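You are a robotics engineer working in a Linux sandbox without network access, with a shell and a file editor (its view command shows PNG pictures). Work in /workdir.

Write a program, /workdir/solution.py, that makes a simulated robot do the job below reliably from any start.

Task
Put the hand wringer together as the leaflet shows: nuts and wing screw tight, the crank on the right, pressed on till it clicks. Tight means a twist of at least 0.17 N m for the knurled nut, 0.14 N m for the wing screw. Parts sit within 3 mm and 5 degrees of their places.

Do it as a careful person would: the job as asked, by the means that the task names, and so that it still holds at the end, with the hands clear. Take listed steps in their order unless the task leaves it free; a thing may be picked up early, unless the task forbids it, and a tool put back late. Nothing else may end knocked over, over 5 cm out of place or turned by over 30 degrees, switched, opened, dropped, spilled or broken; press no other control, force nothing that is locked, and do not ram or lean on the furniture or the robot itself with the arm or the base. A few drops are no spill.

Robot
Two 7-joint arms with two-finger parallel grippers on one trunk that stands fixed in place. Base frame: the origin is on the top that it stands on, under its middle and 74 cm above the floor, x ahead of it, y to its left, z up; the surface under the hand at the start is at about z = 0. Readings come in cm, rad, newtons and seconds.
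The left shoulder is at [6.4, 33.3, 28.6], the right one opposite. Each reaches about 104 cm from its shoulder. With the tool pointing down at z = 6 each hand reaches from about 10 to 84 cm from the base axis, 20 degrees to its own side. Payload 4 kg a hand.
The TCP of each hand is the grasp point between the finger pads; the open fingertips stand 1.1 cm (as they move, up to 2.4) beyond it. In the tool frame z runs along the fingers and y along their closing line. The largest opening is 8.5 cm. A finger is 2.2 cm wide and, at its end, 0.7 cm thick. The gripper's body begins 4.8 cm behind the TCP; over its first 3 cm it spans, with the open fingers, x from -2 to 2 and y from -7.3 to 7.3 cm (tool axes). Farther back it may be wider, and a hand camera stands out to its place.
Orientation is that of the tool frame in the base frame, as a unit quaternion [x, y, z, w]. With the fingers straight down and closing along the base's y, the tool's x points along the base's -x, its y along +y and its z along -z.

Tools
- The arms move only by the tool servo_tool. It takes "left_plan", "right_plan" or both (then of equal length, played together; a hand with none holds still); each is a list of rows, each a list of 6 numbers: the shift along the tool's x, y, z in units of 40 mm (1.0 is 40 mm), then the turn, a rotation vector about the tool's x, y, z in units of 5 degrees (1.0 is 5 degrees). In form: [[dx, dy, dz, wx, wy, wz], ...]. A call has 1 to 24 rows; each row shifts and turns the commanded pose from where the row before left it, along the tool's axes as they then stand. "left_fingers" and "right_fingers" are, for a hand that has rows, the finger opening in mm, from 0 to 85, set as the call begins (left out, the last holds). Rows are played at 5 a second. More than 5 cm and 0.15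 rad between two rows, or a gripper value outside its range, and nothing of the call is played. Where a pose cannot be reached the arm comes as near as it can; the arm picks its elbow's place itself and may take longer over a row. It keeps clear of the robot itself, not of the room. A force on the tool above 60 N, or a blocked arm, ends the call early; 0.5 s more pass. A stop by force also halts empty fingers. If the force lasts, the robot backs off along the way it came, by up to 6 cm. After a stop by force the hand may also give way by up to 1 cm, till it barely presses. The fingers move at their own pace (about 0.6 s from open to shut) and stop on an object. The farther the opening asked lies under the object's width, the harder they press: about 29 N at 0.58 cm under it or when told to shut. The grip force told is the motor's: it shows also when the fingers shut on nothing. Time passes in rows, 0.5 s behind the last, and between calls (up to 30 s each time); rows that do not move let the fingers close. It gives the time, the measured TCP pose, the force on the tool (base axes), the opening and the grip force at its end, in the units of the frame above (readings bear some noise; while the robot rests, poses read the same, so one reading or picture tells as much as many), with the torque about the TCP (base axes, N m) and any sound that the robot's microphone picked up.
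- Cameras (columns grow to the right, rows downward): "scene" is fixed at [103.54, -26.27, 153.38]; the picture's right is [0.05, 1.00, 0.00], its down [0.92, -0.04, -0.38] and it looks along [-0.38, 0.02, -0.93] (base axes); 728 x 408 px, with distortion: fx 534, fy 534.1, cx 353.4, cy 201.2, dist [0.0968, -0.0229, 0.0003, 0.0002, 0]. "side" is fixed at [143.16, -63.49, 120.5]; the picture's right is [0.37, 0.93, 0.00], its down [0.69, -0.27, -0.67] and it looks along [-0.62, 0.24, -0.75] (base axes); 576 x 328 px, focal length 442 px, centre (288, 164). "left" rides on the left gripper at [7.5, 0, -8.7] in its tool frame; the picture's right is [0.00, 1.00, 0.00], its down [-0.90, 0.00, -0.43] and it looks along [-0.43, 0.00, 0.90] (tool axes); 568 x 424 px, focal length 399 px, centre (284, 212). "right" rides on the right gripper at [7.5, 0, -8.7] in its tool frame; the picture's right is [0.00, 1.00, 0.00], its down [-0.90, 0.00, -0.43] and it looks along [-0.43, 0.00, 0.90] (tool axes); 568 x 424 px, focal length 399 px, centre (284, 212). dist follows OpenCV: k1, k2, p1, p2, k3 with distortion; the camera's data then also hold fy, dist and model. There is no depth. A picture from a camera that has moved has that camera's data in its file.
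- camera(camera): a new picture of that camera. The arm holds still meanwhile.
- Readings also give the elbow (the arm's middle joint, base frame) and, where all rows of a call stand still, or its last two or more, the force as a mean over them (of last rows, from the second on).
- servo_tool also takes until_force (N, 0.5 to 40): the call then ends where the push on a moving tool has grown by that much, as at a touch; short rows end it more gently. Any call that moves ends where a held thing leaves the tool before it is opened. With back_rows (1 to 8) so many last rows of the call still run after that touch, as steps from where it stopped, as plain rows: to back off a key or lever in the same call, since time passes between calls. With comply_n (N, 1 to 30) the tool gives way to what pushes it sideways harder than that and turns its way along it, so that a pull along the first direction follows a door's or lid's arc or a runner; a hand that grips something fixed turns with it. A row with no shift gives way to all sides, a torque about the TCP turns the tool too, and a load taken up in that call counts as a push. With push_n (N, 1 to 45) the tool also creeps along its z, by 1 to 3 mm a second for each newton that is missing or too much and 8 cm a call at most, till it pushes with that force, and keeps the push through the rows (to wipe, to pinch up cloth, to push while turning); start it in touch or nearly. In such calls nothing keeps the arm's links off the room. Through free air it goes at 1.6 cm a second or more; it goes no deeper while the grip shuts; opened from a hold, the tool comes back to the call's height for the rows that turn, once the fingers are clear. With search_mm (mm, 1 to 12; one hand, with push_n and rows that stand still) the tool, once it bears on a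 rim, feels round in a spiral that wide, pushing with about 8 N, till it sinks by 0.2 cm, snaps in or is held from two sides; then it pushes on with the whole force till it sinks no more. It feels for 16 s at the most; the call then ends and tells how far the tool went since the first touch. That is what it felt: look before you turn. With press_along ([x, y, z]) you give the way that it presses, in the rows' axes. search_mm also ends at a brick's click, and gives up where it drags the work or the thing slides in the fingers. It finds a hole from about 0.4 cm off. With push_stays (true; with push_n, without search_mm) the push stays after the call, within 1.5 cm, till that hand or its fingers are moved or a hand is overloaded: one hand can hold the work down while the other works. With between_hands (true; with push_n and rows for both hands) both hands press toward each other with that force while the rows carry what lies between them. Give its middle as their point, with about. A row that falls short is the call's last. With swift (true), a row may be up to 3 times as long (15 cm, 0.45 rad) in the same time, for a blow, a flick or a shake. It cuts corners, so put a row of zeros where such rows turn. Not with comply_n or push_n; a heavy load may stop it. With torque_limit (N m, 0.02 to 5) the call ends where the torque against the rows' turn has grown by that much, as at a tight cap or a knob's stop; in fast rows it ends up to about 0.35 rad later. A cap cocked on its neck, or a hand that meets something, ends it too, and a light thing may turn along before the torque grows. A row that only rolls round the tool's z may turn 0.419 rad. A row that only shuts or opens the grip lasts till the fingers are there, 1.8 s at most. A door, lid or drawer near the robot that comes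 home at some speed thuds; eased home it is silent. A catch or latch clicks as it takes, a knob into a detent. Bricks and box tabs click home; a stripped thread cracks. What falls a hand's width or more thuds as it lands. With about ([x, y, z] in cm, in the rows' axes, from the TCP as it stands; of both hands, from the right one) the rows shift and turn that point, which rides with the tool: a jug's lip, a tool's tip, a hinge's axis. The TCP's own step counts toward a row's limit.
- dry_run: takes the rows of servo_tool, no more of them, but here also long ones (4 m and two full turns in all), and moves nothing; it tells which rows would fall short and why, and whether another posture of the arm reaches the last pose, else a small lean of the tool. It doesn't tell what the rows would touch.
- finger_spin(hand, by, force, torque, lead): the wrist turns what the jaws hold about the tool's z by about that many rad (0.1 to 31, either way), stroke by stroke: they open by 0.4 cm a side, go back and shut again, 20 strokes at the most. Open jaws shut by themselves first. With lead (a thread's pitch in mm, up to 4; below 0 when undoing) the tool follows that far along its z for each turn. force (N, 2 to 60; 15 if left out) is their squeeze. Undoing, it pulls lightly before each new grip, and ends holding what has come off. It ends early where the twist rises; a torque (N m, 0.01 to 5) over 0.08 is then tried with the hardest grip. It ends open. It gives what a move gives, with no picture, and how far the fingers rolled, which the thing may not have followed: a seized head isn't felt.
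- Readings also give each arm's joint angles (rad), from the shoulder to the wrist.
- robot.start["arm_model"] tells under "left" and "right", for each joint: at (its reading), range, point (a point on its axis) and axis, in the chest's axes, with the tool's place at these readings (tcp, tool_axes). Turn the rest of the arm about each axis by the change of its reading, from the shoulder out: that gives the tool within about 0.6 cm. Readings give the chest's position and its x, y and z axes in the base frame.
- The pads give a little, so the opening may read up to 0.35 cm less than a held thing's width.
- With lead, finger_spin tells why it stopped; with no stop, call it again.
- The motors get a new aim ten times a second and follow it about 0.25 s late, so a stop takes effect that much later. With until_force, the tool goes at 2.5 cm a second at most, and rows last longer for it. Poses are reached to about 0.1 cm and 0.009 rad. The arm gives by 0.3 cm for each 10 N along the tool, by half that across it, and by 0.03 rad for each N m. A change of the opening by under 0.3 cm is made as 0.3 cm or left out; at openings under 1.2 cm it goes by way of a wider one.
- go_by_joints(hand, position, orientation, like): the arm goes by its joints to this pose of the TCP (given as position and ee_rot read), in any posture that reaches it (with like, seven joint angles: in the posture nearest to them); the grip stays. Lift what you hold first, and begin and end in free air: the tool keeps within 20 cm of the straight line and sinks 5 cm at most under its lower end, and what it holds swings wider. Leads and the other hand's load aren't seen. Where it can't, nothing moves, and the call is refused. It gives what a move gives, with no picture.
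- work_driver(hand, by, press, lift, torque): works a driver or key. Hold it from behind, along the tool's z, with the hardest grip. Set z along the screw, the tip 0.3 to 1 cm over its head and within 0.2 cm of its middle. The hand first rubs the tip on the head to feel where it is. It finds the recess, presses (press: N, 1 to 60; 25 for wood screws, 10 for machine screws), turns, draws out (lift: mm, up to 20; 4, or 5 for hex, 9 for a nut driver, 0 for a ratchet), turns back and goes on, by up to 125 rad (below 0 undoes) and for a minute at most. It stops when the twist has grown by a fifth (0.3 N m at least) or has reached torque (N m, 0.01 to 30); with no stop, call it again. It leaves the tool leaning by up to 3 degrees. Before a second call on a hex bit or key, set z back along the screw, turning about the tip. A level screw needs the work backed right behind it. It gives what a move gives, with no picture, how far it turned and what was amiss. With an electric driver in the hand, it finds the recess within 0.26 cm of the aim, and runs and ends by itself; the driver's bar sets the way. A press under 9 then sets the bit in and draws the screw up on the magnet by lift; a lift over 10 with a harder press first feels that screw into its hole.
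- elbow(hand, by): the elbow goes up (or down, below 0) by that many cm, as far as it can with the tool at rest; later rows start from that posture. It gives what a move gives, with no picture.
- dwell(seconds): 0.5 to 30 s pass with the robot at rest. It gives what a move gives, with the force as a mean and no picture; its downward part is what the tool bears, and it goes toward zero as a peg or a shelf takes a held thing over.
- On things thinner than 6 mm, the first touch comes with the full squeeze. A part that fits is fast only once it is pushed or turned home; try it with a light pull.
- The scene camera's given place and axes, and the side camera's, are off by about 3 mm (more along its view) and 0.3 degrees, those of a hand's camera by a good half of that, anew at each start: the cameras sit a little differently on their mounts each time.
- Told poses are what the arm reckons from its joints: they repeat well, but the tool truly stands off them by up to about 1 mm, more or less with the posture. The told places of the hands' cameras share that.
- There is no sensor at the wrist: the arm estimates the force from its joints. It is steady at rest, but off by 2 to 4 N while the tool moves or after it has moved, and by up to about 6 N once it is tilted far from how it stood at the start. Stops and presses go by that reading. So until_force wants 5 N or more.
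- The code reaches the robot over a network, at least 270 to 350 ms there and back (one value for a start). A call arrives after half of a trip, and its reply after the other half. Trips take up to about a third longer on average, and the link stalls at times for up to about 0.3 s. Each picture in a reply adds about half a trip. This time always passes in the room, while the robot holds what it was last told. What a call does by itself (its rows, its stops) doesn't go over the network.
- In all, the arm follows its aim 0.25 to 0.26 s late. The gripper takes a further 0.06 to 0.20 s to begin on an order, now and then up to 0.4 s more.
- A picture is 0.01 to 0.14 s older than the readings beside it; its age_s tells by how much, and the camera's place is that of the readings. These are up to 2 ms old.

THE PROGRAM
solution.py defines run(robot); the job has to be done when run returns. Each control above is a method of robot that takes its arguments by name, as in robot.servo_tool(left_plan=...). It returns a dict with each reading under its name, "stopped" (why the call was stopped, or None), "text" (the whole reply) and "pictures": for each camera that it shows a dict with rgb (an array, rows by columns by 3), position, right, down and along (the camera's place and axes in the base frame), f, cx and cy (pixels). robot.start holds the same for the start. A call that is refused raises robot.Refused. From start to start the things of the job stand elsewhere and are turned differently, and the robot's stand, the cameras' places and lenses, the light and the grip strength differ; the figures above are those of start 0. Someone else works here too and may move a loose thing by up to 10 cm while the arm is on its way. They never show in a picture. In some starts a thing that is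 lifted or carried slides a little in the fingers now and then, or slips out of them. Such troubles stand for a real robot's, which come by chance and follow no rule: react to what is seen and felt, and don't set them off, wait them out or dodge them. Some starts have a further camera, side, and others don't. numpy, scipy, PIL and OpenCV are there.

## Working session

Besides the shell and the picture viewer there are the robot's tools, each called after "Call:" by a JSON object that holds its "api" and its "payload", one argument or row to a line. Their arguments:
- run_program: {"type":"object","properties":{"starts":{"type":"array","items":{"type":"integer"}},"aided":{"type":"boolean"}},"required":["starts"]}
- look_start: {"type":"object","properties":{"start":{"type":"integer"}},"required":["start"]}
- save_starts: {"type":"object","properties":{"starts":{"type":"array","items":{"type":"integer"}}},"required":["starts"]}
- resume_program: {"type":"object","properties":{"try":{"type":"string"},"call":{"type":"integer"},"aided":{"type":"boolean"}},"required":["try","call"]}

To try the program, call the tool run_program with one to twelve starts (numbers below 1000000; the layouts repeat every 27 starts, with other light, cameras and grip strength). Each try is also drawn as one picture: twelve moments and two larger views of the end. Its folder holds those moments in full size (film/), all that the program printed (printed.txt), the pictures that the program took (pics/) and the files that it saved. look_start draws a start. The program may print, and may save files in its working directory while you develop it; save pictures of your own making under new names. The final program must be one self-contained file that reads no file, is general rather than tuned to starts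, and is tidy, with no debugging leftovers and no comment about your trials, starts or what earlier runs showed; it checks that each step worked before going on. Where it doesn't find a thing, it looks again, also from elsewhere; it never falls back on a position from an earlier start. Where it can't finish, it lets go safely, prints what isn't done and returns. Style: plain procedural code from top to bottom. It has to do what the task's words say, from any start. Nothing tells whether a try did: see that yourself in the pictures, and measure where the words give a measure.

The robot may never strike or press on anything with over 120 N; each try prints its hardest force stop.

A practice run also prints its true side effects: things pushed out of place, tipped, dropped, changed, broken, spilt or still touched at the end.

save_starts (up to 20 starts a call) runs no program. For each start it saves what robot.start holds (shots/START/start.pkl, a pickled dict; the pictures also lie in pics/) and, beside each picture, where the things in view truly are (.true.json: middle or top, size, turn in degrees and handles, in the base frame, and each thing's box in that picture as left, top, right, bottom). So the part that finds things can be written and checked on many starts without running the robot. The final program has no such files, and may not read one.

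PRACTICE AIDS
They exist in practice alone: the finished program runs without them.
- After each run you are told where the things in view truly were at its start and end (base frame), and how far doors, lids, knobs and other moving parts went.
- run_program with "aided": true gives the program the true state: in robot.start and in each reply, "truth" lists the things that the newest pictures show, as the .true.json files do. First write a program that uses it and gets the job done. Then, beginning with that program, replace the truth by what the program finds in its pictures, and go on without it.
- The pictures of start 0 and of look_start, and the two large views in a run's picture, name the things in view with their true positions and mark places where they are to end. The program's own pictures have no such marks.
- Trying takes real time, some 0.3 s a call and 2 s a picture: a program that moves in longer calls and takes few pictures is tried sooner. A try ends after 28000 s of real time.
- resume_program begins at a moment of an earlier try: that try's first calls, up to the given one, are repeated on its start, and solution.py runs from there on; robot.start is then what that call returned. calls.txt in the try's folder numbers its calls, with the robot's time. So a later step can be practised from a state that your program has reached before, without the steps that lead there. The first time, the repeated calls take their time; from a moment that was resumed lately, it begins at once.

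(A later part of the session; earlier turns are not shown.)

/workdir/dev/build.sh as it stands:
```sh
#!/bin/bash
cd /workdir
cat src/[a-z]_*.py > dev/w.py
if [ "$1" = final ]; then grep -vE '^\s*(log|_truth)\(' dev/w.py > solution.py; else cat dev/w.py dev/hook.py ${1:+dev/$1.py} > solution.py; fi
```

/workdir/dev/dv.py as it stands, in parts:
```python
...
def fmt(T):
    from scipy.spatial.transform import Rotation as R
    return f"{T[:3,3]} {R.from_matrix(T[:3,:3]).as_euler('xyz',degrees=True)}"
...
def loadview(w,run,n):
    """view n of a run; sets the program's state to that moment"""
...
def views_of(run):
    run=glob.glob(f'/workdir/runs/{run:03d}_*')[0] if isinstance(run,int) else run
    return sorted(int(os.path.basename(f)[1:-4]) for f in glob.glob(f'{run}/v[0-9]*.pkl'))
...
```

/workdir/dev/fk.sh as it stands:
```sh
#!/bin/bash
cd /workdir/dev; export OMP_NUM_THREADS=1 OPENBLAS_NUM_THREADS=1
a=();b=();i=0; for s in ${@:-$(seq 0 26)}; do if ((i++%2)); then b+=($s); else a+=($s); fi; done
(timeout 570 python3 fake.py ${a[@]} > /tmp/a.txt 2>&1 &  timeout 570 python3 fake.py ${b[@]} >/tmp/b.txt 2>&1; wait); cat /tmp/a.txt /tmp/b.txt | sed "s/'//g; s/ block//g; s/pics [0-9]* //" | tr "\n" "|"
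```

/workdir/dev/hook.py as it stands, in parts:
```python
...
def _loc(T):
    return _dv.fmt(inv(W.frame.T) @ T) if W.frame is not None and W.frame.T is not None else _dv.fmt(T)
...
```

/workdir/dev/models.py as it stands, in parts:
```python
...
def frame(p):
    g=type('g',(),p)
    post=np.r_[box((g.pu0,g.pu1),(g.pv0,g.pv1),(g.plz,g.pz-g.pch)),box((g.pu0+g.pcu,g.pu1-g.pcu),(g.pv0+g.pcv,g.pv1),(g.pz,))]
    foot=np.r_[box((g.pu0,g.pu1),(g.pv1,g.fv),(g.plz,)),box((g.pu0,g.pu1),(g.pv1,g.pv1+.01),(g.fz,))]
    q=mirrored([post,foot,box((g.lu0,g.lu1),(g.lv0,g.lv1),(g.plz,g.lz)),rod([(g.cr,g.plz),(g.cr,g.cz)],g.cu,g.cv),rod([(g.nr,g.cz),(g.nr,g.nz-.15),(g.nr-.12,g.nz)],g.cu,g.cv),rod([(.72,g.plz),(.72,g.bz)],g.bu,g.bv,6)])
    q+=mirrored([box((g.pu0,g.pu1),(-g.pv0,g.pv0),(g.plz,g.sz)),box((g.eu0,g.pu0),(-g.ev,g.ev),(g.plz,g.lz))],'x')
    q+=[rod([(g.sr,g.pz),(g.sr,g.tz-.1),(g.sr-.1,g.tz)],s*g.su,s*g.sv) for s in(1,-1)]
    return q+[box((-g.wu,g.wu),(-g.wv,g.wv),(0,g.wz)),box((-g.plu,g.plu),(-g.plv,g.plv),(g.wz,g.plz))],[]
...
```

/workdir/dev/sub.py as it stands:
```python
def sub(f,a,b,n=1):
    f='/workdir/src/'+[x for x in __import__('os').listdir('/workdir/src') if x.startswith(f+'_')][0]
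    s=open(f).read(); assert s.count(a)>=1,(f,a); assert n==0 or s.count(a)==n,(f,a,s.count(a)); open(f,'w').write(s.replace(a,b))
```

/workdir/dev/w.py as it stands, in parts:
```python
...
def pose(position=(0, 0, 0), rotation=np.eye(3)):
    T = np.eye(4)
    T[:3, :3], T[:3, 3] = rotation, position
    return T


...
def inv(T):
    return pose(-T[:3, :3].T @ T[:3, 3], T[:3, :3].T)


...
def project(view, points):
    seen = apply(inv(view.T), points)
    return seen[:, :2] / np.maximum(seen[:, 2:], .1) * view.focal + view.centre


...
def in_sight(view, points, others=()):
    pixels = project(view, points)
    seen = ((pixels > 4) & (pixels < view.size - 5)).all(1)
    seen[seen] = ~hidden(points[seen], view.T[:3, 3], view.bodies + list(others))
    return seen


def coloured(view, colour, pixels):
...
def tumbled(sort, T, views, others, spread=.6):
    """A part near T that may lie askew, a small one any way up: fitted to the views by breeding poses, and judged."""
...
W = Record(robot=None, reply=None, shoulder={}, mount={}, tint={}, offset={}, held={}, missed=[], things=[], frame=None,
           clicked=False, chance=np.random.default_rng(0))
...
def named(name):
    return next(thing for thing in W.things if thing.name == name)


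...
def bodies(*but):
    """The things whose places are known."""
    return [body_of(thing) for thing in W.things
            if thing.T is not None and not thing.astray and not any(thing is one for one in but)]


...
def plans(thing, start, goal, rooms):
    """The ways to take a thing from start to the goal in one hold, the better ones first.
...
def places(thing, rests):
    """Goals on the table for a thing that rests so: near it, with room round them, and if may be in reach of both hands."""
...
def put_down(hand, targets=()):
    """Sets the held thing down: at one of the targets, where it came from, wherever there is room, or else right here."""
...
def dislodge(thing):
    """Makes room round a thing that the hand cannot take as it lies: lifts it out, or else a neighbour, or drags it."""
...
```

```bash
cd /workdir; for s in 56 62 63; do echo == $s; grep -n "rescue\|^.*none \|MISHAP\|put down\|inspect" runs/036_start$s/log.txt | sed -E 's/ +/ /g' | cut -c1-190 | head -24; done
```

```text
== 56
146:MISHAP the fingers did not close on the bearing block
170:p147 inspect bearing block 3 askew 0.93 0.93 [28.37 18. 0.15] [0.36 0.12 0.51] level 0.89 [28.37 18. 0.06] [ 0.1 -0. 0.6]
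199:MISHAP the bearing block does not come up
214:p193 inspect bearing block 3 askew 0.87 0.81 [28.57 17.93 1.56] [-143.6 89.65 -146.38] level 0.9 [28.57 17.96 1.52] [93.7 89.91 90.77]
249: put down [43.83 -3. 1.45] [-180. 90. 0.] 0.31
275: put down [ 41. -18. 0.] [ 0. 0. 45.] 0.23
485: put down [41. -3. 0.] [ 0. 0. 180.] 0.47
558: put down [38. -3. 0.] [ 0. 0. -120.] 0.3
746:MISHAP the top bar has slipped out of the fingers
753:p596 inspect top bar 3 askew 0.78 0.99 [-27.02 -17.36 0.44] [-1.16 2.13 -2.32] level 0.62 [-26.98 -17.38 -0.02] [ 0.1 0.02 -2.12]
755:none top bar
764:rescue top bar right 3.3 -0.32
774: put down [38. -0. 0.] [ 0. 0. 135.] 0.26
783:p628 inspect top bar 3 askew 0.96 1.0 [37.89 0.19 0.12] [ -1.42 -0.38 135.38] level 0.94 [37.87 0.18 0.03] [ 0.08 0.09 -44.62]
804: put down [38. -0. 0.] [ 0. 0. -45.] 0.35
1022:MISHAP the fingers have lost what they were turning
1029:p828 inspect wing screw 3 askew 0.89 0.7 [-0.1 0.01 22.41] [ 0.34 1.44 34.77] level 0.0 False
1089:MISHAP the feed board has slipped out of the fingers
1100:p891 inspect feed board 3 askew 0.97 1.0 [-25.43 9.28 2.17] [ -0.25 -13.16 3.36] level 0.47 [-25.38 8.99 0.02] [ 0.1 -0.01 1.53]
1124: put down [38. -3. 0.] [ 0. 0. 135.] 0.23
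1135:MISHAP the feed board has slipped out of the fingers
1146:p939 inspect feed board 3 askew 1.0 1.0 [37.32 -2.77 0.02] [ -0.08 0.23 -45.67] level 0.99 [37.32 -2.77 0.01] [ 0.07 0.08 -45.7 ]
1165:MISHAP the feed board has slipped out of the fingers
1174:p971 inspect feed board 3 askew 0.97 1.0 [ 40.38 -11.59 -0.19] [ -0.38 0.19 -89. ] level 0.96 [ 40.36 -11.59 -0.04] [ 0. 0.1 -88.98]
== 62
382: put down [41. -3. 0.] [ 0. 0. -135.] 0.28
403:MISHAP the spring has slipped out of the fingers
410:p304 inspect spring 3 askew 0.77 1.0 [ 15.14 -13.47 1.26] [ 94.11 73.14 -175.55] level 0.0 False
413:none spring
424:rescue spring left 2.2 0.05
433: put down [39.9 -3. 0.81] [-0. 90. 0.] 0.35
441:p336 inspect spring 3 askew 0.82 1.0 [39.87 -3.31 0.82] [-65.98 85.25 -66.87] level 0.82 [39.86 -3.3 0.78] [140.68 89.93 140.07]
465: put down [ 38. -18. 2.2] [180. 0. 15.] 0.22
516:none spring
537:rescue spring right 1.7 0.55
553: put down [41. -3. 0.] [0. 0. 0.] 0.31
564:p440 inspect spring 3 askew 0.87 1.0 [41.05 -3.01 -0.05] [-1.14 1.08 26.51] level 0.91 [41.07 -2.95 -0.06] [ -0.06 -0.03 -153.59]
== 63
95:MISHAP the bearing block has slipped out of the fingers
113:p100 inspect bearing block 3 askew 0.82 0.87 [31.97 13.06 1.48] [94.2 89.91 81.57] level 0.82 [31.97 13.06 1.48] [82.33 89.92 69.69]
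136: put down [38. -6. 0.] [0. 0. 0.] 0.31
155:MISHAP the fingers did not close on the bearing block
176:p164 inspect bearing block 3 askew 0.9 0.98 [47.6 -4.69 -0.01] [ 0.1 0.04 -34.67] level 0.9 [47.6 -4.69 0.01] [ 0.07 0.02 -34.66]
193:MISHAP the bearing block has slipped out of the fingers
201:p192 inspect bearing block 3 askew 0.76 0.92 [-19.93 -6.99 -0.04] [ 0.34 -0.12 -0.47] level 0.76 [-19.94 -7. -0.03] [ 0.08 -0.04 -0.46]
295: put down [40. -8. 1.45] [-135. 90. 0.] 0.32
317: put down [ 23. -18. 0.] [ 0. 0. 90.] 0.12
559: put down [35. -3. 0.] [ 0. 0. -135.] 0.32
582:MISHAP the spring has slipped out of the fingers
591:p485 inspect spring 3 askew 0.82 1.0 [ 9.38 -19.02 0.9 ] [ 132.5 79.82 -108.75] level 0.72 [ 8.27 -17.14 0.79] [125.01 89.93 66.66]
615: put down [38. -3. 0.] [ 0. 0. -60.] 0.33
670:none spring
679:rescue spring right 1.7 -1.2
687: put down [36.9 -3. 0.81] [90. 75. 90.] 0.46
704:p584 inspect spring 3 askew 0.78 1.0 [39.05 -3.02 0.93] [ 88.14 54.25 -93.27] level 0.77 [39.08 -2.99 0.84] [-109.81 89.93 68.92]
725: put down [ 23. -12. 0.] [ 0. 0. 45.] 0.19
1076:MISHAP the fingers have lost what they were turning
1083:p885 inspect wing screw 3 askew 0.89 0.74 [-0.06 0.1 22.47] [-0.4 1.42 33.34] level 0.0 False
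```

```bash
cd /workdir/dev; cat > t_edit.py <<'E'
from sub import sub
sub('c', """           'black': (0, 360, 0, .25, 0, .56), 'pale': (0, 360, 0, .22, .45, 9)}""",
 """           'black': (0, 360, 0, .25, 0, .56), 'pale': (0, 360, 0, .22, .45, 9), 'glare': (0, 360, 0, .4, 1.25, 9)}""")
sub('c', """                tinted += list(coloured(view, colour, project(view, points[in_sight(view, points, others)])))
""", """                pixels = project(view, points[in_sight(view, points, others)])
                tinted += list(coloured(view, colour, pixels) | (colour == 'brass') & coloured(view, 'glare', pixels))
""")
sub('e', """    askew, in_view, T = tumbled(sort, guess, views, others)
""", """    askew, in_view, T = first = tumbled(sort, guess, views, others)
    if sort.long and askew < .7:
        wider = tumbled(sort, tumbled(sort, guess, views, others, 2)[2], views, others)
        askew, in_view, T = max(first, wider, key=lambda one: one[0])
""")
sub('f', "for y in range(-18, 19, 3)), key=cost)", "for y in range(-21, 19, 3)), key=cost)")
sub('g', "            thing.T = pose(ways[k]) @ thing.T\n", "            thing.T = pose(.6 * ways[k]) @ thing.T\n")
sub('g', "def dislodge(thing):", "def dislodge(thing, goal):")
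sub('g', """        thing = plan.thing
        thing.origins = []
        put_down(plan.hand)
""", """        wanted, thing = thing, plan.thing
        spots = [place.poses for place in places(thing, thing.sort.rests) if np.hypot(*(place.poses[0] - thing.T)[:2, 3]) > 4]
        handy = (poses for poses in spots if thing is wanted and any(plans(thing, poses[0], goal, {})))
        thing.origins = []
        put_down(plan.hand, itertools.chain.from_iterable(itertools.chain(handy, spots)))
""")
sub('g', "if not plan and not any(map(dislodge, things)):", "if not plan and not any(dislodge(thing, goal) for thing in things):")
E
python3 t_edit.py; ./build.sh x_a; grep -n "inspect\|guesses" ../runs/036_start64/log.txt | sed -E 's/ +/ /g' | cut -c1-200 | head -20
cat > t_tmp.py <<'E'
from dv import *; import w; from w import *
run='/workdir/runs/036_start64'
vs=views_of(run); print([n for n in vs if 125<n<160])
views=[loadview(w,run,n) for n in (139,143,146)]
w._loc=lambda T:fmt(inv(W.frame.T)@T)
th=named('drip pan'); others=bodies(th)
g=th.T
t=time.time()
a=tumbled(th.sort,g,views,others); print(a[:2],w._loc(a[2]),time.time()-t)
b=tumbled(th.sort,g,views,others,2); print(b[:2],w._loc(b[2]),time.time()-t)
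c=tumbled(th.sort,b[2],views,others); print(c[:2],w._loc(c[2]),time.time()-t)
E
python3 t_tmp.py
```

```text
58:p54 guesses drip pan 15 [(0.4, [5.8, -26.1, 0.8]), (0.56, [0.0, -19.1, 9.8]), (0.73, [2.3, -16.2, 3.8]), (0.3, [-0.0, -13.2, 8.8])]
64:p65 inspect drip pan 3 askew 0.81 0.98 [ 2.34 -15.87 2.26] [47.03 0.62 -1.45] level 0.0 False
80:p85 inspect drip pan 3 askew 0.81 0.99 [ 3.64 -15.71 2.26] [47.1 1.23 -0.06] level 0.0 False
98:p107 inspect drip pan 3 askew 0.87 0.99 [ 3.4 -16.12 2.14] [41.79 0.84 -0.49] level 0.0 False
113:p126 inspect drip pan 3 askew 0.81 0.99 [ 4.52 -15.81 2.21] [45.93 1.24 -0.03] level 0.0 False
129:p146 inspect drip pan 3 askew 0.69 0.8 [ 5.02 -16.21 1.67] [14.99 5.69 1.78] level 0.0 False
131:p149 guesses drip pan 15 [(0.78, [6.2, -20.0, 7.3]), (0.24, [7.9, -17.1, 3.1])]
135:p158 inspect drip pan 3 askew 0.47 1.0 [ 5.86 -20. 7.49] [ 68.83 28.76 -16.83] level 0.0 False
144:p175 guesses drip pan 28 [(0.34, [-2.7, -25.6, 0.8]), (0.76, [4.5, -16.5, 2.9]), (0.35, [7.9, -17.2, 2.8])]
150:p187 inspect drip pan 3 askew 0.85 0.99 [ 4.46 -16.02 2.13] [43.38 -0.12 0.11] level 0.0 False
166:p207 inspect drip pan 3 askew 0.71 0.99 [ 4.81 -15.94 1.92] [45.69 0.55 0.62] level 0.0 False
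171:p211 guesses drip pan 15 [(0.79, [6.5, -18.7, 9.8]), (0.9, [4.8, -16.5, 2.5])]
178:p223 inspect drip pan 3 askew 0.86 0.99 [ 4.75 -15.9 2.11] [44.88 0.84 0.2 ] level 0.0 False
196:p245 inspect drip pan 3 askew 0.84 0.99 [ 3.33 -15.77 2.13] [46.62 0.43 0.13] level 0.0 False
211:p264 inspect drip pan 3 askew 0.79 0.99 [ 4.08 -15.97 2.1 ] [44.05 0.79 0.2 ] level 0.0 False
227:p284 inspect drip pan 3 askew 0.82 0.83 [ 4.79 -15.64 1.61] [31.34 -0.08 0.03] level 0.0 False
229:p287 guesses drip pan 15 [(0.42, [-2.2, -25.2, 0.8]), (0.63, [2.5, -20.2, 5.4]), (0.3, [7.5, -16.4, 2.6])]
233:p296 inspect drip pan 3 askew 0.58 0.99 [ 2.27 -18.59 6.58] [103.7 -12.73 -3.12] level 0.0 False
239:p307 inspect drip pan 3 askew 0.36 0.98 [ -1.88 -23.38 2.45] [38.4 3.69 -4.65] level 0.33 [ -3.02 -25.5 -0.01] [-0.01 0.02 -6.86]
247:p323 guesses drip pan 28 [(0.35, [-2.7, -25.4, 0.8]), (0.77, [4.8, -16.4, 2.5]), (0.32, [7.8, -16.4, 2.5])]
[126, 131, 139, 143, 146, 149, 152, 155, 158]
(np.float64(0.6947743467933492), 0.8033707865168539) [  5.02 -16.21   1.67] [14.99  5.69  1.78] 4.149995803833008
(np.float64(0.72), 0.9891067538126361) [  4.41 -16.06   2.02] [42.85  0.06  0.01] 5.9389002323150635
(np.float64(0.7420701168614358), 0.9891067538126361) [  4.38 -16.06   2.03] [42.83 -0.2   0.03] 10.195610761642456
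```

```bash
cd /workdir/dev; python3 - <<'E'
from sub import sub
sub('e', "if sort.long and askew < .7:", "if sort.long and askew < .75:")
E
./build.sh x_a; sed -n '247,300p' ../runs/036_start64/log.txt | grep -v "servo_tool" | sed -E 's/ +/ /g' | cut -c1-220; grep -n "=====" ../runs/036_start64/log.txt; sed -n 40,60p ../runs/036_start64/calls.txt | cut -c1-150
```

```text
p323 guesses drip pan 28 [(0.35, [-2.7, -25.4, 0.8]), (0.77, [4.8, -16.4, 2.5]), (0.32, [7.8, -16.4, 2.5])]
#332 672.9 elbow {'hand': 'right', 'by': 30} [ 4.58 -14.63 27.6 ] [-179.65 0.34 105.08] F[-0.7, 0.5, 1.2] w8.48 g0.1 right hand out of reach, approached as far as the arm can: row 1
p336 inspect drip pan 3 askew 0.87 0.99 [ 4.79 -15.83 2.21] [45.8 -0.18 0.19] level 0.0 False
 TRUE drip pan [ 4.65 -16.36 2.69] off [-0.14 0.03 -0.07] tilt 47 yaw 135.0
none drip pan
#340 693.4 elbow {'hand': 'right', 'by': 30} [ 5.33 -16.23 6.54] [179.91 -14.82 -75.01] F[-0.2, -0.8, -0.2] w0.0 g32.5 right hand out of reach, approached as far as the arm can: row 1
p341 on frame right [0.33 0.01] [-0. -0. 0. 0. 0. 0.]
#352 713.2 elbow {'hand': 'right', 'by': 30} [ 0.16 -15.07 27.84] [179.61 -0.09 135.06] F[-0.7, 1.3, 1.3] w8.48 g0.2 right hand out of reach, approached as far as the arm can: row 1
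p356 inspect drip pan 3 askew 0.83 0.99 [ 4.15 -16.01 2.12] [43.3 0.25 0.28] level 0.0 False
 TRUE drip pan [ 4.01 -16.57 2.59] off [-0.14 -0.02 -0.1 ] tilt 44 yaw 135.0
none drip pan
#360 733.9 elbow {'hand': 'right', 'by': 30} [ 4.48 -16.5 6.38] [179.7 -15.06 -75.49] F[-1.0, -1.4, 0.8] w0.0 g33.2 right hand out of reach, approached as far as the arm can: row 1
p361 on frame right [0.17 0. ] [-0. -0. 0. 0. 0. 0.]
p375 inspect drip pan 3 askew 0.79 0.99 [ 5.21 -15.77 2.23] [46.49 1.43 0.01] level 0.0 False
 TRUE drip pan [ 5.08 -16.36 2.69] off [-0.14 -0.01 -0.08] tilt 47 yaw 135.0
MISHAP the drip pan cannot be taken up
#378 767.7 elbow {'hand': 'right', 'by': 30} [ 4.59 -14.01 27.04] [-179.99 -0.25 104.98] F[0.5, 1.0, 1.0] w8.52 g0.0 right hand out of reach, approached as far as the arm can: row 1
p379 guesses drip pan 15 [(0.79, [1.9, -20.1, 5.5]), (0.92, [5.2, -16.4, 2.6])]
#380 770.5 elbow {'hand': 'right', 'by': 30} [ 4.59 -14.01 27.05] [-179.99 -0.25 104.98] F[0.5, 0.8, 1.0] w8.52 g0.0 right hand out of reach, approached as far as the arm can: row 1
#383 773.1 elbow {'hand': 'right', 'by': 30} [ 4.99 -14.59 27.68] [-179.67 0.09 104.98] F[-0.3, -0.3, 0.7] w8.52 g0.0 right hand out of reach, approached as far as the arm can: row 1
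p384#385 774.8 elbow {'hand': 'right', 'by': 30} [ 4.99 -14.59 27.68] [-179.67 0.09 104.98] F[-0.4, -0.4, 0.8] w8.52 g0.2 right hand out of reach, approached as far as the arm can: row 1
p391 inspect drip pan 3 askew 0.85 1.0 [ 5.05 -15.8 2.16] [45.93 -0.36 0.15] level 0.0 False
 TRUE drip pan [ 5.08 -16.36 2.69] off [ 0.02 0.01 -0.01] tilt 47 yaw 135.0
none drip pan
41:===== 0 drip pan call 39 clock 68.8 cpu 43 wall 270
40 99.5 s dry_run
41 104.3 s servo_tool
42 104.7 s dry_run
43 106.5 s servo_tool
44 111.1 s servo_tool
45 111.4 s camera
46 113.1 s servo_tool
47 115.1 s servo_tool
48 117.4 s servo_tool
49 120.0 s servo_tool
50 120.8 s dry_run
51 125.8 s servo_tool
52 126.4 s dry_run
53 128.3 s servo_tool
54 128.6 s camera
55 131.1 s dry_run
56 132.9 s servo_tool
57 133.2 s camera
58 133.9 s dry_run
59 138.7 s servo_tool
60 140.2 s elbow
```

```bash
cd /workdir; timeout 550 dev/fk.sh 3 17 2>&1 | tail -8
```

```text
3 ok sim 1063 cpu 43 [r:pressure]|17 ok sim 1054 cpu 38 [r:pressure]|
```

```bash
cd /workdir; cat dev/x_a.py; cat dev/build.sh
```

```text
def _main(robot):
    import json
    cfg = json.load(open('/workdir/dev/cfg.json'))
    if robot.start['clock'] > 0:
        _restore(robot, f"/workdir/runs/{cfg['resume']}")
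    else:
        begin(robot)
        survey()
        W.step = 0
    while W.step < min(len(STEPS), cfg.get('until', 99)):
        pickle.dump(_state(), open(f's{W.step}.pkl', 'wb'))
        log('=====', W.step, *STEPS[W.step][1:2], 'call', _n[0], 'clock', W.reply['clock'], f'cpu {time.process_time():.0f} wall {time.time() - _t0:.0f}')
        attempt(*STEPS[W.step])
        W.step += 1
    pickle.dump(_state(), open(f's{W.step}.pkl', 'wb'))
    log('===== end', W.step, 'call', _n[0])
    for hand in HANDS: clear_away(hand)
    picture('scene'); _final()
def run(robot):
    import traceback
    try: _main(robot)
    except Exception as e:
        log('CRASH', ''.join(traceback.format_exc().splitlines(True)[-9:])); print(getattr(W, 'step', None), repr(e)[:100])

def _final():
    for t in W.reply.get('truth', []):
        log('END', t['name'], apply(inv(W.frame.T), t['centre']).round(2), t['tilt'], t['yaw'])
import json as _json
_cfg = _json.load(open('/workdir/dev/cfg.json'))
if _cfg.get('drop'):
    _rng = np.random.default_rng(int(time.time() * 1000) % 10**9)
    _drop = dict(rows=None, done=set())
    _pick, _play = pick, play
    def pick(plan):
        key = id(plan.thing)
        first = key not in _drop['done'] and plan.thing.name not in _cfg.get('spare', [])
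        _drop['rows'] = _rng.integers(3, _cfg.get('rows', 45)) if first and _rng.uniform() < _cfg['drop'] else None
        _drop['across'] = _rng.uniform() < (.6 if plan.thing.sort.long else .3)
        _drop['done'].add(key)
        return _pick(plan)
    def play(hand, path, opening=None, **options):
        thing = W.held[hand]
        if thing and _drop['rows'] is not None and _drop['across'] and options.get('until_force') == 9:
            _drop['rows'], _drop['across'] = _rng.integers(1, len(path) + 1), False
        if thing and _drop['rows'] is not None and not _drop['across']:
            if len(path) >= _drop['rows']:
                _play(hand, path[:_drop['rows']], opening, **options)
                _drop['rows'] = None
                log('INJECT', thing.name, apply(inv(W.frame.T), middle_of(thing)).round(1))
                call('servo_tool', **{hand + '_plan': [[0] * 6] * 3, hand + '_fingers': min(85, thing.width * 10 + 4)})
                thing.grip, thing.astray, W.held[hand] = None, True, None
                raise Mishap(f'the {thing.name} has slipped out of the fingers')
            _drop['rows'] -= len(path)
        return _play(hand, path, opening, **options)
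#!/bin/bash
cd /workdir
cat src/[a-z]_*.py > dev/w.py
if [ "$1" = final ]; then grep -vE '^\s*(log|_truth)\(' dev/w.py > solution.py; else cat dev/w.py dev/hook.py ${1:+dev/$1.py} > solution.py; fi
```

```bash
cd /workdir; echo '{"resume":"036_start64/s0.pkl","until":1}' > dev/cfg.json; dev/build.sh x_a
```

```text
(no output)
```

Call:
{"api": "resume_program", "payload": {
  "try": "036_start64",
  "call": 39,
  "aided": true
}}

```text
start 64: the program ran to its end; ended at 356 s after 144 calls; force stops 0; side effects: none; picture: runs/037_start64/film.png
truly, at the start (base frame, cm): drip pan middle [30.8, 9.0, 0.8], turned 143.0 degrees; bearing block middle [18.2, -23.4, 2.8], turned 155.0 degrees; bearing block middle [9.1, -20.7, 2.8], turned 144.0 degrees; long roller middle [67.3, -40.2, 2.2], turned -135.0 degrees; short roller middle [42.6, -15.4, 2.2], turned -135.0 degrees; pressure block middle [25.3, -31.3, 1.5], turned 121.0 degrees; pressure block middle [22.7, -15.1, 1.5], turned 121.0 degrees; coil spring middle [18.8, -11.9, 1.1], turned 124.0 degrees; coil spring middle [12.6, 2.8, 1.1], turned 102.0 degrees; pressure bar middle [52.8, -13.5, 0.8], turned 127.0 degrees; thrust pad middle [26.8, -17.9, 0.5], turned 137.0 degrees; top bar middle [76.7, -34.2, 1.0], turned 136.0 degrees; feed board middle [62.4, -49.0, 0.6], turned 139.0 degrees; feed board middle [57.2, -56.2, 0.6], turned 132.0 degrees; knurled nut middle [7.8, -14.1, 0.8], turned 122.0 degrees; knurled nut middle [18.3, 8.7, 0.8], turned 116.0 degrees
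truly, at the end (base frame, cm): drip pan middle [39.6, -31.1, 6.3], turned 135.0 degrees; bearing block middle [18.2, -23.4, 2.8], turned 155.0 degrees; bearing block middle [9.1, -20.7, 2.8], turned 144.0 degrees; long roller middle [67.3, -40.2, 2.2], turned -135.0 degrees; short roller middle [42.6, -15.4, 2.2], turned -135.0 degrees; pressure block middle [25.3, -31.3, 1.5], turned 121.0 degrees; pressure block middle [22.7, -15.1, 1.5], turned 121.0 degrees; coil spring middle [18.8, -11.9, 1.1], turned 124.0 degrees; coil spring middle [12.6, 2.8, 1.1], turned 102.0 degrees; pressure bar middle [52.8, -13.4, 0.8], turned 127.0 degrees; thrust pad middle [26.8, -17.9, 0.5], turned 137.0 degrees; top bar middle [76.7, -34.2, 1.0], turned 136.0 degrees; feed board middle [62.4, -49.0, 0.6], turned 139.0 degrees; feed board middle [57.2, -56.2, 0.6], turned 132.0 degrees; knurled nut middle [7.8, -14.1, 0.8], turned 122.0 degrees; knurled nut middle [18.3, 8.7, 0.8], turned 116.0 degrees
```

```bash
cd /workdir; grep -v "servo_tool\|elbow" runs/037_start64/log.txt | sed -E 's/ +/ /g' | cut -c1-180 | head -50
```

```text
===== 0 drip pan call 39 clock 69.1 cpu 1 wall 41
plan drip pan right 0.0 [ 34.73 -22.16 2.32] [ 179.99 -0.01 -172.08]
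p45 check short roller 0.0 0.0 [0. 0. 0. 0. 0. 0.]
 check drip pan 0.88 0.8 [-0.06 -0.05 -0.01 -0. 0.01 0.12]
 check pressure bar 0.0 0.0 [0. 0. 0. 0. 0. 0.]
 check crank 0.93 0.48 [ 0.05 0. -0. -0.01 0.01 -0.34]
 check knurled nut 0.93 0.85 [-0.09 0.05 0. -0. 0. 0.21]
MISHAP the drip pan has slipped out of the fingers
p55 guesses drip pan 15 [(0.62, [2.2, -19.3, 7.1]), (0.51, [0.5, -18.7, 6.9]), (0.38, [-0.1, -13.0, 8.6])]
p65 inspect drip pan 3 askew 0.77 0.76 [ 3.14 -16.17 0.9 ] [11.67 1.81 -1.97] level 0.0 False
p75 inspect drip pan 3 askew 0.78 0.74 [ 2.93 -16.26 1.31] [ 8.37 1.81 -1.69] level 0.0 False
p88 inspect drip pan 3 askew 0.73 0.99 [ 3.2 -15.47 2.07] [55.07 -0.26 -2.4 ] level 0.0 False
 TRUE drip pan [ 3.1 -16.64 2.69] off [-0.08 -0.53 0.18] tilt 45 yaw 133.0
none drip pan
p102 on frame right [0. 0.] [-0. -0. 0. 0. 0. 0.]
p116 inspect drip pan 3 askew 0.84 0.99 [ 5.29 -16.38 1.91] [41.78 0.36 -1.76] level 0.0 False
 TRUE drip pan [ 5.29 -16.85 2.59] off [0.01 0.06 0.1 ] tilt 43 yaw 133.0
none drip pan
p122 check long roller 0.0 0.0 [0. 0. 0. 0. 0. 0.]
 check short roller 0.65 0.47 [-0.04 0.25 -0. -0. 0.02 -1.72]
 check drip pan 0.86 0.8 [ 0.11 0.07 -0.07 0.01 -0.15 -0.15]
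 check pressure bar 0.8 0.4 [0.05 0.02 0. 0. 0. 0.4 ]
rescue drip pan left 0.2 -0.26
p130 TRUE drip pan [ 34.91 -21.04 3.98] off [-0.11 0.05 0.15] tilt 0 yaw 135.0
 in hand 1 0.89 0.89 [ 0. 0. -0.]
 put down [ 35. -21. -0.] [0. 0. 0.] 0.16
p146 inspect drip pan 3 askew 0.78 0.98 [ 34.94 -21.09 0.1 ] [-2.74 0.92 0.21] level 0.73 [ 34.95 -20.73 -0.02] [-0.02 0.02 -0.17]
 TRUE drip pan [ 34.84 -20.97 0.78] off [-0.11 -0.24 0.02] tilt 0 yaw 135.0
plan drip pan right 0.0 [ 34.95 -20.73 2.32] [-179.98 -0.02 179.83]
p149 check short roller 0.0 0.0 [0. 0. 0. 0. 0. 0.]
 check drip pan 0.9 0.79 [-0.04 -0.26 -0.01 0. 0. 0.08]
 check pressure bar 0.0 0.0 [0. 0. 0. 0. 0. 0.]
 check crank 0.92 0.55 [ 0.08 0. -0. -0.01 0.01 -0.39]
 check knurled nut 0.89 0.65 [-0.05 0.03 -0. -0. 0. 0.1 ]
p157 TRUE drip pan [ -0.15 -13.1 13.39] off [-0.11 -0. 0.1 ] tilt 0 yaw 135.0
 in hand 1 0.73 0.73 [ 0. -0. 0.]
 entry 1.4 hover 7.03 ['right', 'left']
p162 TRUE drip pan [-0.08 0.12 13.29] off [-0.03 -0.02 -0.03] tilt 0 yaw 135.0
 on frame right [0.86 0.19] [ 0.09 -0.03 0. 0.04 0.02 0.07]
p163 TRUE drip pan [-0.08 0.12 13.29] off [-0.03 -0.02 -0.03] tilt 0 yaw 135.0
 on frame left [0.82 0.47] [ 0.02 -0.06 0.01 0.01 0.02 -0. ]
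 in hand 2 0.67 0.67 [ 0.06 -0. 0.02]
 error [ 0.18 -0.17 0.01 0.11 0.24 -0.13] 0.28
p166 TRUE drip pan [-0.01 -0.09 7.79] off [-0.1 0.02 0.09] tilt 0 yaw 135.0
 on frame right [0.44 0.05] [ 0.01 -0. 0. 0. 0. 0.01]
p167 TRUE drip pan [-0.01 -0.09 7.79] off [-0.1 0.02 0.09] tilt 0 yaw 135.0
 on frame left [0.84 0.55] [ 0.02 -0.06 -0. -0.01 0.02 0. ]
 in hand 2 0.77 0.77 [ 0.07 -0. -0.03]
 error [-0.01 0.11 -0.03 0.31 -0.03 -0.2 ] 0.15
p169 TRUE drip pan [-0.01 0.05 7.69] off [ 0.02 0.02 -0.01] tilt 0 yaw 135.0
```

```bash
cd /workdir; echo '{}' > dev/cfg.json; dev/build.sh final; python3 dev/lint.py; python3 -c "import solution; print('ok')"; wc -l solution.py; grep -n "log(\|_truth\|_dv\|_loc\|open(" solution.py; cp solution.py dev/final_v1.py; cat src/a_geometry.py | head -60
```

```text
ok
1985 solution.py
1057:    cast = np.log(shot['rgb'][-40:-10, np.r_[15:60, -60:-15]].mean((0, 1)) / FINGER_COLOUR)
"""Puts the hand wringer together as its leaflet shows.

Lengths are in cm and angles in degrees; a pose is a 4 x 4 matrix in the robot's base frame.
The wringer's own axes: x to its right (the crank's end), y to its back, z up from the table.
"""
import itertools
import re
from contextlib import suppress
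from functools import lru_cache
from types import SimpleNamespace as Record

import cv2
import numpy as np
from scipy.spatial import ConvexHull
from scipy.spatial.transform import Rotation


class Stuck(Exception):
    """A step that cannot be done."""


class Mishap(Exception):
    """Something went otherwise than planned; the step can be tried again."""


# ---------------------------------------------------------------- poses

def unit(vectors):
    vectors = np.asarray(vectors, float)
    return vectors / (np.linalg.norm(vectors, axis=-1, keepdims=True) + 1e-12)


def pose(position=(0, 0, 0), rotation=np.eye(3)):
    T = np.eye(4)
    T[:3, :3], T[:3, 3] = rotation, position
    return T


def shift(x=0, y=0, z=0):
    return pose((x, y, z))


def turn(x=0, y=0, z=0):
    return pose(rotation=cv2.Rodrigues(np.radians([x, y, z]))[0])


def twist(step):
    """The pose made of a shift and a rotation vector; steps_of undoes it."""
    return shift(*step[:3]) @ turn(*step[3:])


def steps_of(T):
    return np.r_[T[:3, 3], Rotation.from_matrix(T[:3, :3]).as_rotvec(degrees=True)]


def dot(a, b):
    return (a * b).sum(-1, keepdims=True)


def inv(T):
```

```bash
cd /workdir; cat src/d_moving.py
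```

```text
# ---------------------------------------------------------------- the robot

# What the program knows: the last reply, where the cameras sit, what the hands hold, and the things.
W = Record(robot=None, reply=None, shoulder={}, mount={}, tint={}, offset={}, held={}, missed=[], things=[], frame=None,
           clicked=False, chance=np.random.default_rng(0))


def other_hand(hand):
    return HANDS[1 - HANDS.index(hand)]


def tool(hand):
    return pose(W.reply[hand + '_position'], Rotation.from_quat(W.reply[hand + '_ee_rot']).as_matrix())


def width(hand):
    return W.reply[hand + '_width']


def call(control, **arguments):
    W.reply = {**W.reply, **getattr(W.robot, control)(**arguments)}
    W.clicked = W.clicked or bool(re.search(r'heard:.*(snap|click)', W.reply['text']))
    return W.reply


def arm_bodies(hand):
    joints = [W.shoulder[hand] * (1, 1, 0), W.shoulder[hand], np.array(W.reply[hand + '_elbow']),
              apply(tool(hand), (0, 0, -WRIST))]
    return [(LIMB, pose(start + unit(end - start) * along) @ aligned(end - start))
            for start, end in zip(joints, joints[1:]) for along in np.linspace(0, np.linalg.norm(end - start) - 12, 3)]


def robot_bodies():
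    return [(TRUNK, np.eye(4))] + [body for hand in HANDS for body in arm_bodies(hand) + [hand_at(width(hand), tool(hand))]]


def named(name):
    return next(thing for thing in W.things if thing.name == name)


def body_of(thing):
    return thing.sort.form, thing.T


def bodies(*but):
    """The things whose places are known."""
    return [body_of(thing) for thing in W.things
            if thing.T is not None and not thing.astray and not any(thing is one for one in but)]


def obstacles(hand, *but):
    far = other_hand(hand)
    return (bodies(W.held[hand], *but) + [(TRUNK, np.eye(4)), hand_at(width(far), tool(far))]
            + arm_bodies(far) + arm_bodies(hand)[:3])


def picture(camera):
    shot = call('camera', camera=camera)['pictures'][camera]
    view = view_of(shot, robot_bodies(), W.tint.get(camera, 1.))
    view.camera = camera
    if camera in HANDS:
        view.tool = view.T @ inv(CAMERA)
        view.T = view.tool @ W.mount[camera]
    return view


def posture(hand, T):
    """For these tool poses, with the elbow up: the wrist, its distance from the shoulder, and the way the forearm points."""
    wrist = T[..., :3, 3] - WRIST * T[..., :3, 2]
    line = unit(wrist - W.shoulder[hand])
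    length = dot(line, wrist - W.shoulder[hand])
    cosine = np.clip((FOREARM ** 2 + length ** 2 - UPPER_ARM ** 2) / (2 * FOREARM * length), -1, 1)
    return wrist, length, line * cosine - unit((0, 0, 1) - line * line[..., 2:]) * np.sqrt(1 - cosine ** 2)


def off_walls(hand, T, swivel=16):
    """Whether the forearm, also if the elbow swivels, keeps off the trunk and the walls behind the wringer and the robot."""
    wrist, _, forearm = posture(hand, T)
    line = unit(wrist - W.shoulder[hand])
    along = line * dot(line, forearm)
    ways = [along + np.cos(angle) * (forearm - along) + np.sin(angle) * np.cross(line, forearm)
            for angle in np.radians([-swivel, 0, swivel])]
    points = [wrist - back * way for way in ways for back in np.linspace(0, FOREARM, 5)]
    return ((apply(inv(W.frame.T), points)[..., :2] < (90, 39)).all(-1)
            & (np.linalg.norm(apply(inv(POLE), points)[..., :2], axis=-1) > 10)).all(0)


def raise_elbow(hand):
    """The elbow lags when the arm swings round; this brings it back over the line from shoulder to wrist."""
    wrist, _, forearm = posture(hand, tool(hand))
    if np.linalg.norm(wrist - FOREARM * forearm - W.reply[hand + '_elbow']) > 5:
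        call('elbow', hand=hand, by=30)


def reaches(hand, T, straightest=.96):
    """Whether the arm takes these tool poses at ease and has not missed them before."""
    x, z = T[..., :3, 0], T[..., :3, 2]
    _, length, forearm = posture(hand, T)
    bend = dot(forearm, z)
    downward = dot(unit(z - forearm * bend), unit(forearm * forearm[..., 2:] - (0, 0, 1)))
    easy = ((25.5 < length) & (length < 72.7) & (-.41 < bend) & (bend < straightest) & (downward > -.3)
            & (dot(unit(forearm - z * bend), x) > -.87))[..., 0] & off_walls(hand, T)
    for which, missed in W.missed:
        if which == hand:
            easy = easy & (np.abs((T - missed) * (1, 1, 1, .05)).max((-2, -1)) > .14)
    return easy


def twisted(hand, T):
    """How far round the wrist is rolled in these tool poses, from 0 to 1."""
    return (1 - dot(unit(T[..., :2, 3] - W.shoulder[hand][:2]), unit(T[..., :2, 0]))[..., 0]) / 2


def to_polar(hand, T):
    """A tool pose as azimuth about the arm's base, radius, height, lean (two angles) and roll."""
    offset = T[:2, 3] - W.shoulder[hand][:2]
    local = turn(z=-bearing_of(offset)) @ T
    lean = aligned(-local[:3, 2])
    return np.r_[bearing_of(offset), np.linalg.norm(offset), T[2, 3], steps_of(lean)[3:5],
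                 bearing_of((inv(lean) @ local)[:3, 0])]


def from_polar(hand, place):
    azimuth, radius, height, lean_x, lean_y, roll = place
    return (shift(*W.shoulder[hand][:2]) @ turn(z=azimuth) @ shift(radius, 0, height) @ turn(lean_x, lean_y)
            @ turn(z=roll) @ DOWN)


def straight(start, end, step=3.5):
    """The poses of a straight move, a row apart."""
    change = steps_of(inv(start) @ end)
    count = int(max(np.linalg.norm(change[:3]) / step, np.linalg.norm(change[3:]) / min(8, 5 * step)) + .999) or 1
    return [start @ twist(change * (i + 1) / count) for i in range(count)]


def swung(hand, start, end, step=4.4):
    """The poses of a move round the arm's own base, between two polar places."""
    change = np.abs(end - start)
    length = np.linalg.norm([np.radians(change[0]) * max(start[1], end[1]), change[1], change[2]])
    count = int(max(length / step, (abs(end[0] - start[0] + end[5] - start[5]) + change[3] + change[4]
                                   + change[0] * np.radians(np.abs(np.r_[start[3:5], end[3:5]]).max())) / 8)) + 1
    return [from_polar(hand, start + (end - start) * (i + 1) / count) for i in range(count)]


def rows_of(start, path):
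    return [(steps_of(inv(A) @ B) / (4, 4, 4, 5, 5, 5)).tolist() for A, B in zip([start] + path, path)]


def can_follow(hand, path):
    some = [path[i] for i in sorted(set(np.linspace(len(path) - 1, 0, 24).round().astype(int)))]
    try:
        return 'fall short' not in W.robot.dry_run(**{hand + '_plan': rows_of(tool(hand), some)})['text']
    except W.robot.Refused:
        return False


def follow_load(hand):
    """Keeps track of the held thing; raises Mishap if it has left the fingers."""
    thing = W.held[hand]
    if thing:
        thing.T = tool(hand) @ thing.grip
        if width(hand) < thing.width - .45 or 'left the tool' in str(W.reply['stopped']):
            thing.grip, thing.astray, W.held[hand] = None, True, None
            raise Mishap(f'the {thing.name} has slipped out of the fingers')


def play(hand, path, opening=None, **options):
    """Moves the tool through the poses, ending with a short row. True if it got to the last."""
    if opening is not None:
        options[hand + '_fingers'] = float(np.clip(opening * 10, 0, 85))
    back = steps_of(inv(path[-1]) @ ([tool(hand)] + path)[-2])
    size = max(np.linalg.norm(back[:3]) / .25, np.linalg.norm(back[3:]) / 1.3)
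    if size > 1.9:
        path = path[:-1] + [path[-1] @ twist(back / size), path[-1]]
    rows = rows_of(tool(hand), path)
    for first in range(0, len(path), 24):
        reply = call('servo_tool', **{hand + '_plan': rows[first:first + 24]}, **options)
        follow_load(hand)
        distance, angle = apart(tool(hand), path[first:first + 24][-1])
        if reply['stopped'] or distance > 1 or angle > 3:
            return False
    return True


def move(hand, T, step=3.5, **options):
    return play(hand, straight(tool(hand), T, step), **options)


def lift(hand, by, step=2):
    return move(hand, shift(z=by) @ tool(hand), step)


def clearance(T, opening, others, load=None, enough=1.):
    """The room that the hand, and the (shape, grip) that it carries, have at this pose."""
    moving = [hand_at(opening, T)] + ([(load[0], T @ load[1])] if load else [])
    return min(min(gap(body, others, enough), apply(body[1], body[0].corners)[:, 2].min() + .2) for body in moving)


def fall_risk(hand, places):
    """What a way through these polar places costs with a load: it is better low, beside the frame and off the table's edge."""
    azimuth, radius, z = np.concatenate([np.linspace(a, b, 8) for a, b in zip(places, places[1:])])[:, :3].T
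    spots = np.c_[radius * np.cos(np.radians(azimuth)), radius * np.sin(np.radians(azimuth)), z] + W.shoulder[hand] * (1, 1, 0)
    x, y, z = apply(inv(W.frame.T), spots[1:]).T
    over = (np.abs(x) < 18) & (np.abs(y) < 10)
    return np.linalg.norm(np.diff(spots, axis=0), axis=1) @ (z / 4 + 4 * over + np.maximum(z / 3 - 22 - y, 0) ** 2)


def routes(hand, goal, opening):
    """Free ways for the hand from where it is to the goal: plain ones, low before high, and then winding ones."""
    held, ends = W.held[hand], (tool(hand), goal)
    load, others = held and (held.sort.form, held.grip), obstacles(hand)
    rooms = [clearance(T, opening, others, load, 1.5) - .1 for T in ends]
    if rooms[1] < 0:
        return
    start, end = (to_polar(hand, T) for T in ends)
    chance, tried = np.random.default_rng(0), {}

    def roomy(T):
        need = min([1.3] + [room + .05 * apart(T, one)[0] for room, one in zip(rooms, ends)])
        return (need < 1.3 or off_walls(hand, T)) and clearance(T, opening, others, load, need) >= need

    def free(a, b):
        if (*a, *b) not in tried:
            shares = chance.permutation(np.linspace(0, 1, 2 * len(swung(hand, a, b)) + 2)[1:])
            tried[(*a, *b)] = all(roomy(from_polar(hand, a + (b - a) * share)) for share in shares)
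        return tried[(*a, *b)]

    def through(places):
        legs = [swung(hand, a, b, 2.8 if held else 4.4) for a, b in zip(places, places[1:]) if np.abs(a - b).max() > .01]
        return [T for leg in legs for T in leg + leg[-1:]][:-1] or [goal]

    def raised(place, height):
        higher = [np.r_[place[0], place[1] + pull, max(height, place[2]), place[3:]]
                  for pull in sorted(np.arange(-21, 21.5, 1.5), key=abs)]
        return next((one for one in higher if reaches(hand, from_polar(hand, one))), place)

    plain, corners = [[start, end]], box(range(-36, 45, 8), (-17, -12, -5, 4, 12, 16), (0,)) if held else []
    for height in (1, 10, 13, 16, 20, 28, 34, 40):
        first, last = raised(start, height), raised(end, height)
        plain.append([start, first, last, end])
        for corner in corners if height < 28 else ():
            corner = apply(W.frame.T, corner) + (0, 0, (first[2] + last[2]) / 2)
            before, after = (np.linalg.norm(corner - T[:3, 3]) for T in ends)
            place = np.r_[to_polar(hand, pose(corner) @ DOWN)[:3], (after * start + before * end)[3:] / (before + after)]
            plain.append([start, first, place, last, end])
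    for places in sorted(plain, key=lambda places: fall_risk(hand, places) + 5 * len(places)) if held else plain:
        if (len(places) < 5 or reaches(hand, from_polar(hand, places[2]))) and all(map(free, places, places[1:])):
            yield through(places)
    trees = [[start]], [[end]]
    for trial in range(600):
        tree, facing_tree = trees[trial % 2], trees[1 - trial % 2]
        stem = tree[chance.integers(len(tree))]
        place = stem[-1] + chance.uniform() * ((0, 0, 16, 0, 0, 0) + chance.normal(size=6) * (10, 7, 8, 12, 12, 35))
        if place[2] < 48 and abs(place[5]) < 170 and reaches(hand, from_polar(hand, place)) and free(stem[-1], place):
            tree.append(stem + [place])
            other = max(facing_tree, key=lambda way: way[-1][2] + 15 * chance.uniform())
            if free(place, other[-1]):
                yield through((tree[-1] + other[::-1])[::1 - 2 * (trial % 2)])


def travel(hand, goal, opening=None, beyond=()):
    """Takes the hand to the goal through free air, if it can also go on from there to the poses beyond.

    Near a wall it goes in short stages, and minds the elbow before each."""
    if opening is not None and opening < width(hand) - 1 and clearance(tool(hand), opening, obstacles(hand)) > .5:
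        play(hand, [tool(hand)] * 2, opening)
    raise_elbow(hand)
    ways = itertools.islice(routes(hand, goal, max(width(hand), opening or 0)), 3)
    path = next((path for path in ways if can_follow(hand, path + list(beyond))), None)
    while path:
        count = max(4, np.argmin(np.r_[off_walls(hand, np.array(path), 45), False]))
        if not play(hand, path[:count], opening):
            lift(hand, 2, .5)
            break
        path = path[count:]
        raise_elbow(hand)
        if not path:
            return True
    W.missed.append((hand, goal))
    return False


PARKED = {'right': (-40, 29, 42, 0, 0, 0), 'left': (-5, 36, 38, 0, 0, 0)}


def unfold(hand):
    """Parks an arm in its plain posture, from high in the air."""
    goal = from_polar(hand, PARKED[hand])
    for swivel in (0, .3, -.3):
        like = [np.radians(PARKED[hand][0]) * np.sign(W.model[hand]['axis'][0][2]) + swivel, 0, swivel, 1.5, 0, 1.6, 0]
        with suppress(W.robot.Refused):
            call('go_by_joints', hand=hand, position=goal[:3, 3].tolist(), like=like,
                 orientation=Rotation.from_matrix(goal[:3, :3]).as_quat().tolist())
            break


def park(hand):
    """Takes an arm out of the way; if the other one hems it in, that one first. A wound-up arm is unfolded."""
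    for rise, which in itertools.product((0, 4, 6, 8), (hand, other_hand(hand))):
        goal = from_polar(which, PARKED[which])
        parked = apart(tool(which), goal)[0] < 1 or (not rise or lift(which, rise, .5)) and travel(which, goal)
        joints = W.reply[which + '_joint angles']
        if tool(which)[2, 3] > 36 and (joints[5] < 0 or abs(joints[2]) > 1.7 or rise and not parked):
            unfold(which)
        if apart(tool(hand), from_polar(hand, PARKED[hand]))[0] < 1:
            return
    raise Stuck(f'the {hand} arm finds no way back')


def crossed(hand, T):
    """Whether the arm would lie across the other one at this tool pose, as seen from above."""
    lines = [np.linspace((W.shoulder[which], wrist), (wrist, end[:3, 3]), 9).reshape(-1, 3)[:, :2]
             for which, end in ((hand, T), (other_hand(hand), tool(other_hand(hand)))) for wrist in [apply(end, (0, 0, -WRIST))]]
    return np.linalg.norm(lines[0][::2, None] - lines[1], axis=2).min() < 13


def look(hand, points, distance, but=(), leans=(0, 20, 40), seen_from=(), keep_off=()):
    """Brings the hand's camera to where it sees the points best from a new side. True if it got there."""
    middle, others, far = (points.min(0) + points.max(0)) / 2, obstacles(hand) + list(keep_off), other_hand(hand)
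    here, options, ranked = to_polar(hand, tool(hand)), [], []
    for lean in leans:
        for way, roll in itertools.product(range(0, 360, 45 if lean else 360), range(0, 360, 30)):
            T = pose(middle) @ turn(z=way) @ turn(y=lean) @ turn(z=roll - way) @ DOWN
            T = T @ pose(-apply(CAMERA, distance * unit((0, -.17, 1))))
            side = unit(apply(T, CAMERA[:3, 3]) - middle)
            if reaches(hand, T, .88) and not crossed(hand, T) and all(side @ unit(eye - middle) < .87 for eye in seen_from):
                options.append((lean / 200 + abs(to_polar(hand, T)[5] - here[5]) / 1500, T))
    screens = bodies(*but) + [(TRUNK, np.eye(4)), hand_at(width(far), tool(far))] + arm_bodies(far) + arm_bodies(hand)[:3]
    for cost, T in sorted(options, key=lambda option: option[0]):
        if len(ranked) > 2 and cost > sorted(option[0] for option in ranked)[2]:
            break
        if clearance(T, OPEN, others, enough=2) >= 2:
            lens = Record(T=T @ CAMERA, bodies=[hand_at(OPEN, T)], **W.lens)
            ranked.append((cost + 1 - in_sight(lens, points, screens).mean(), T))
    return any(travel(hand, T, OPEN) for _, T in sorted(ranked, key=lambda option: option[0])[:5])
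```

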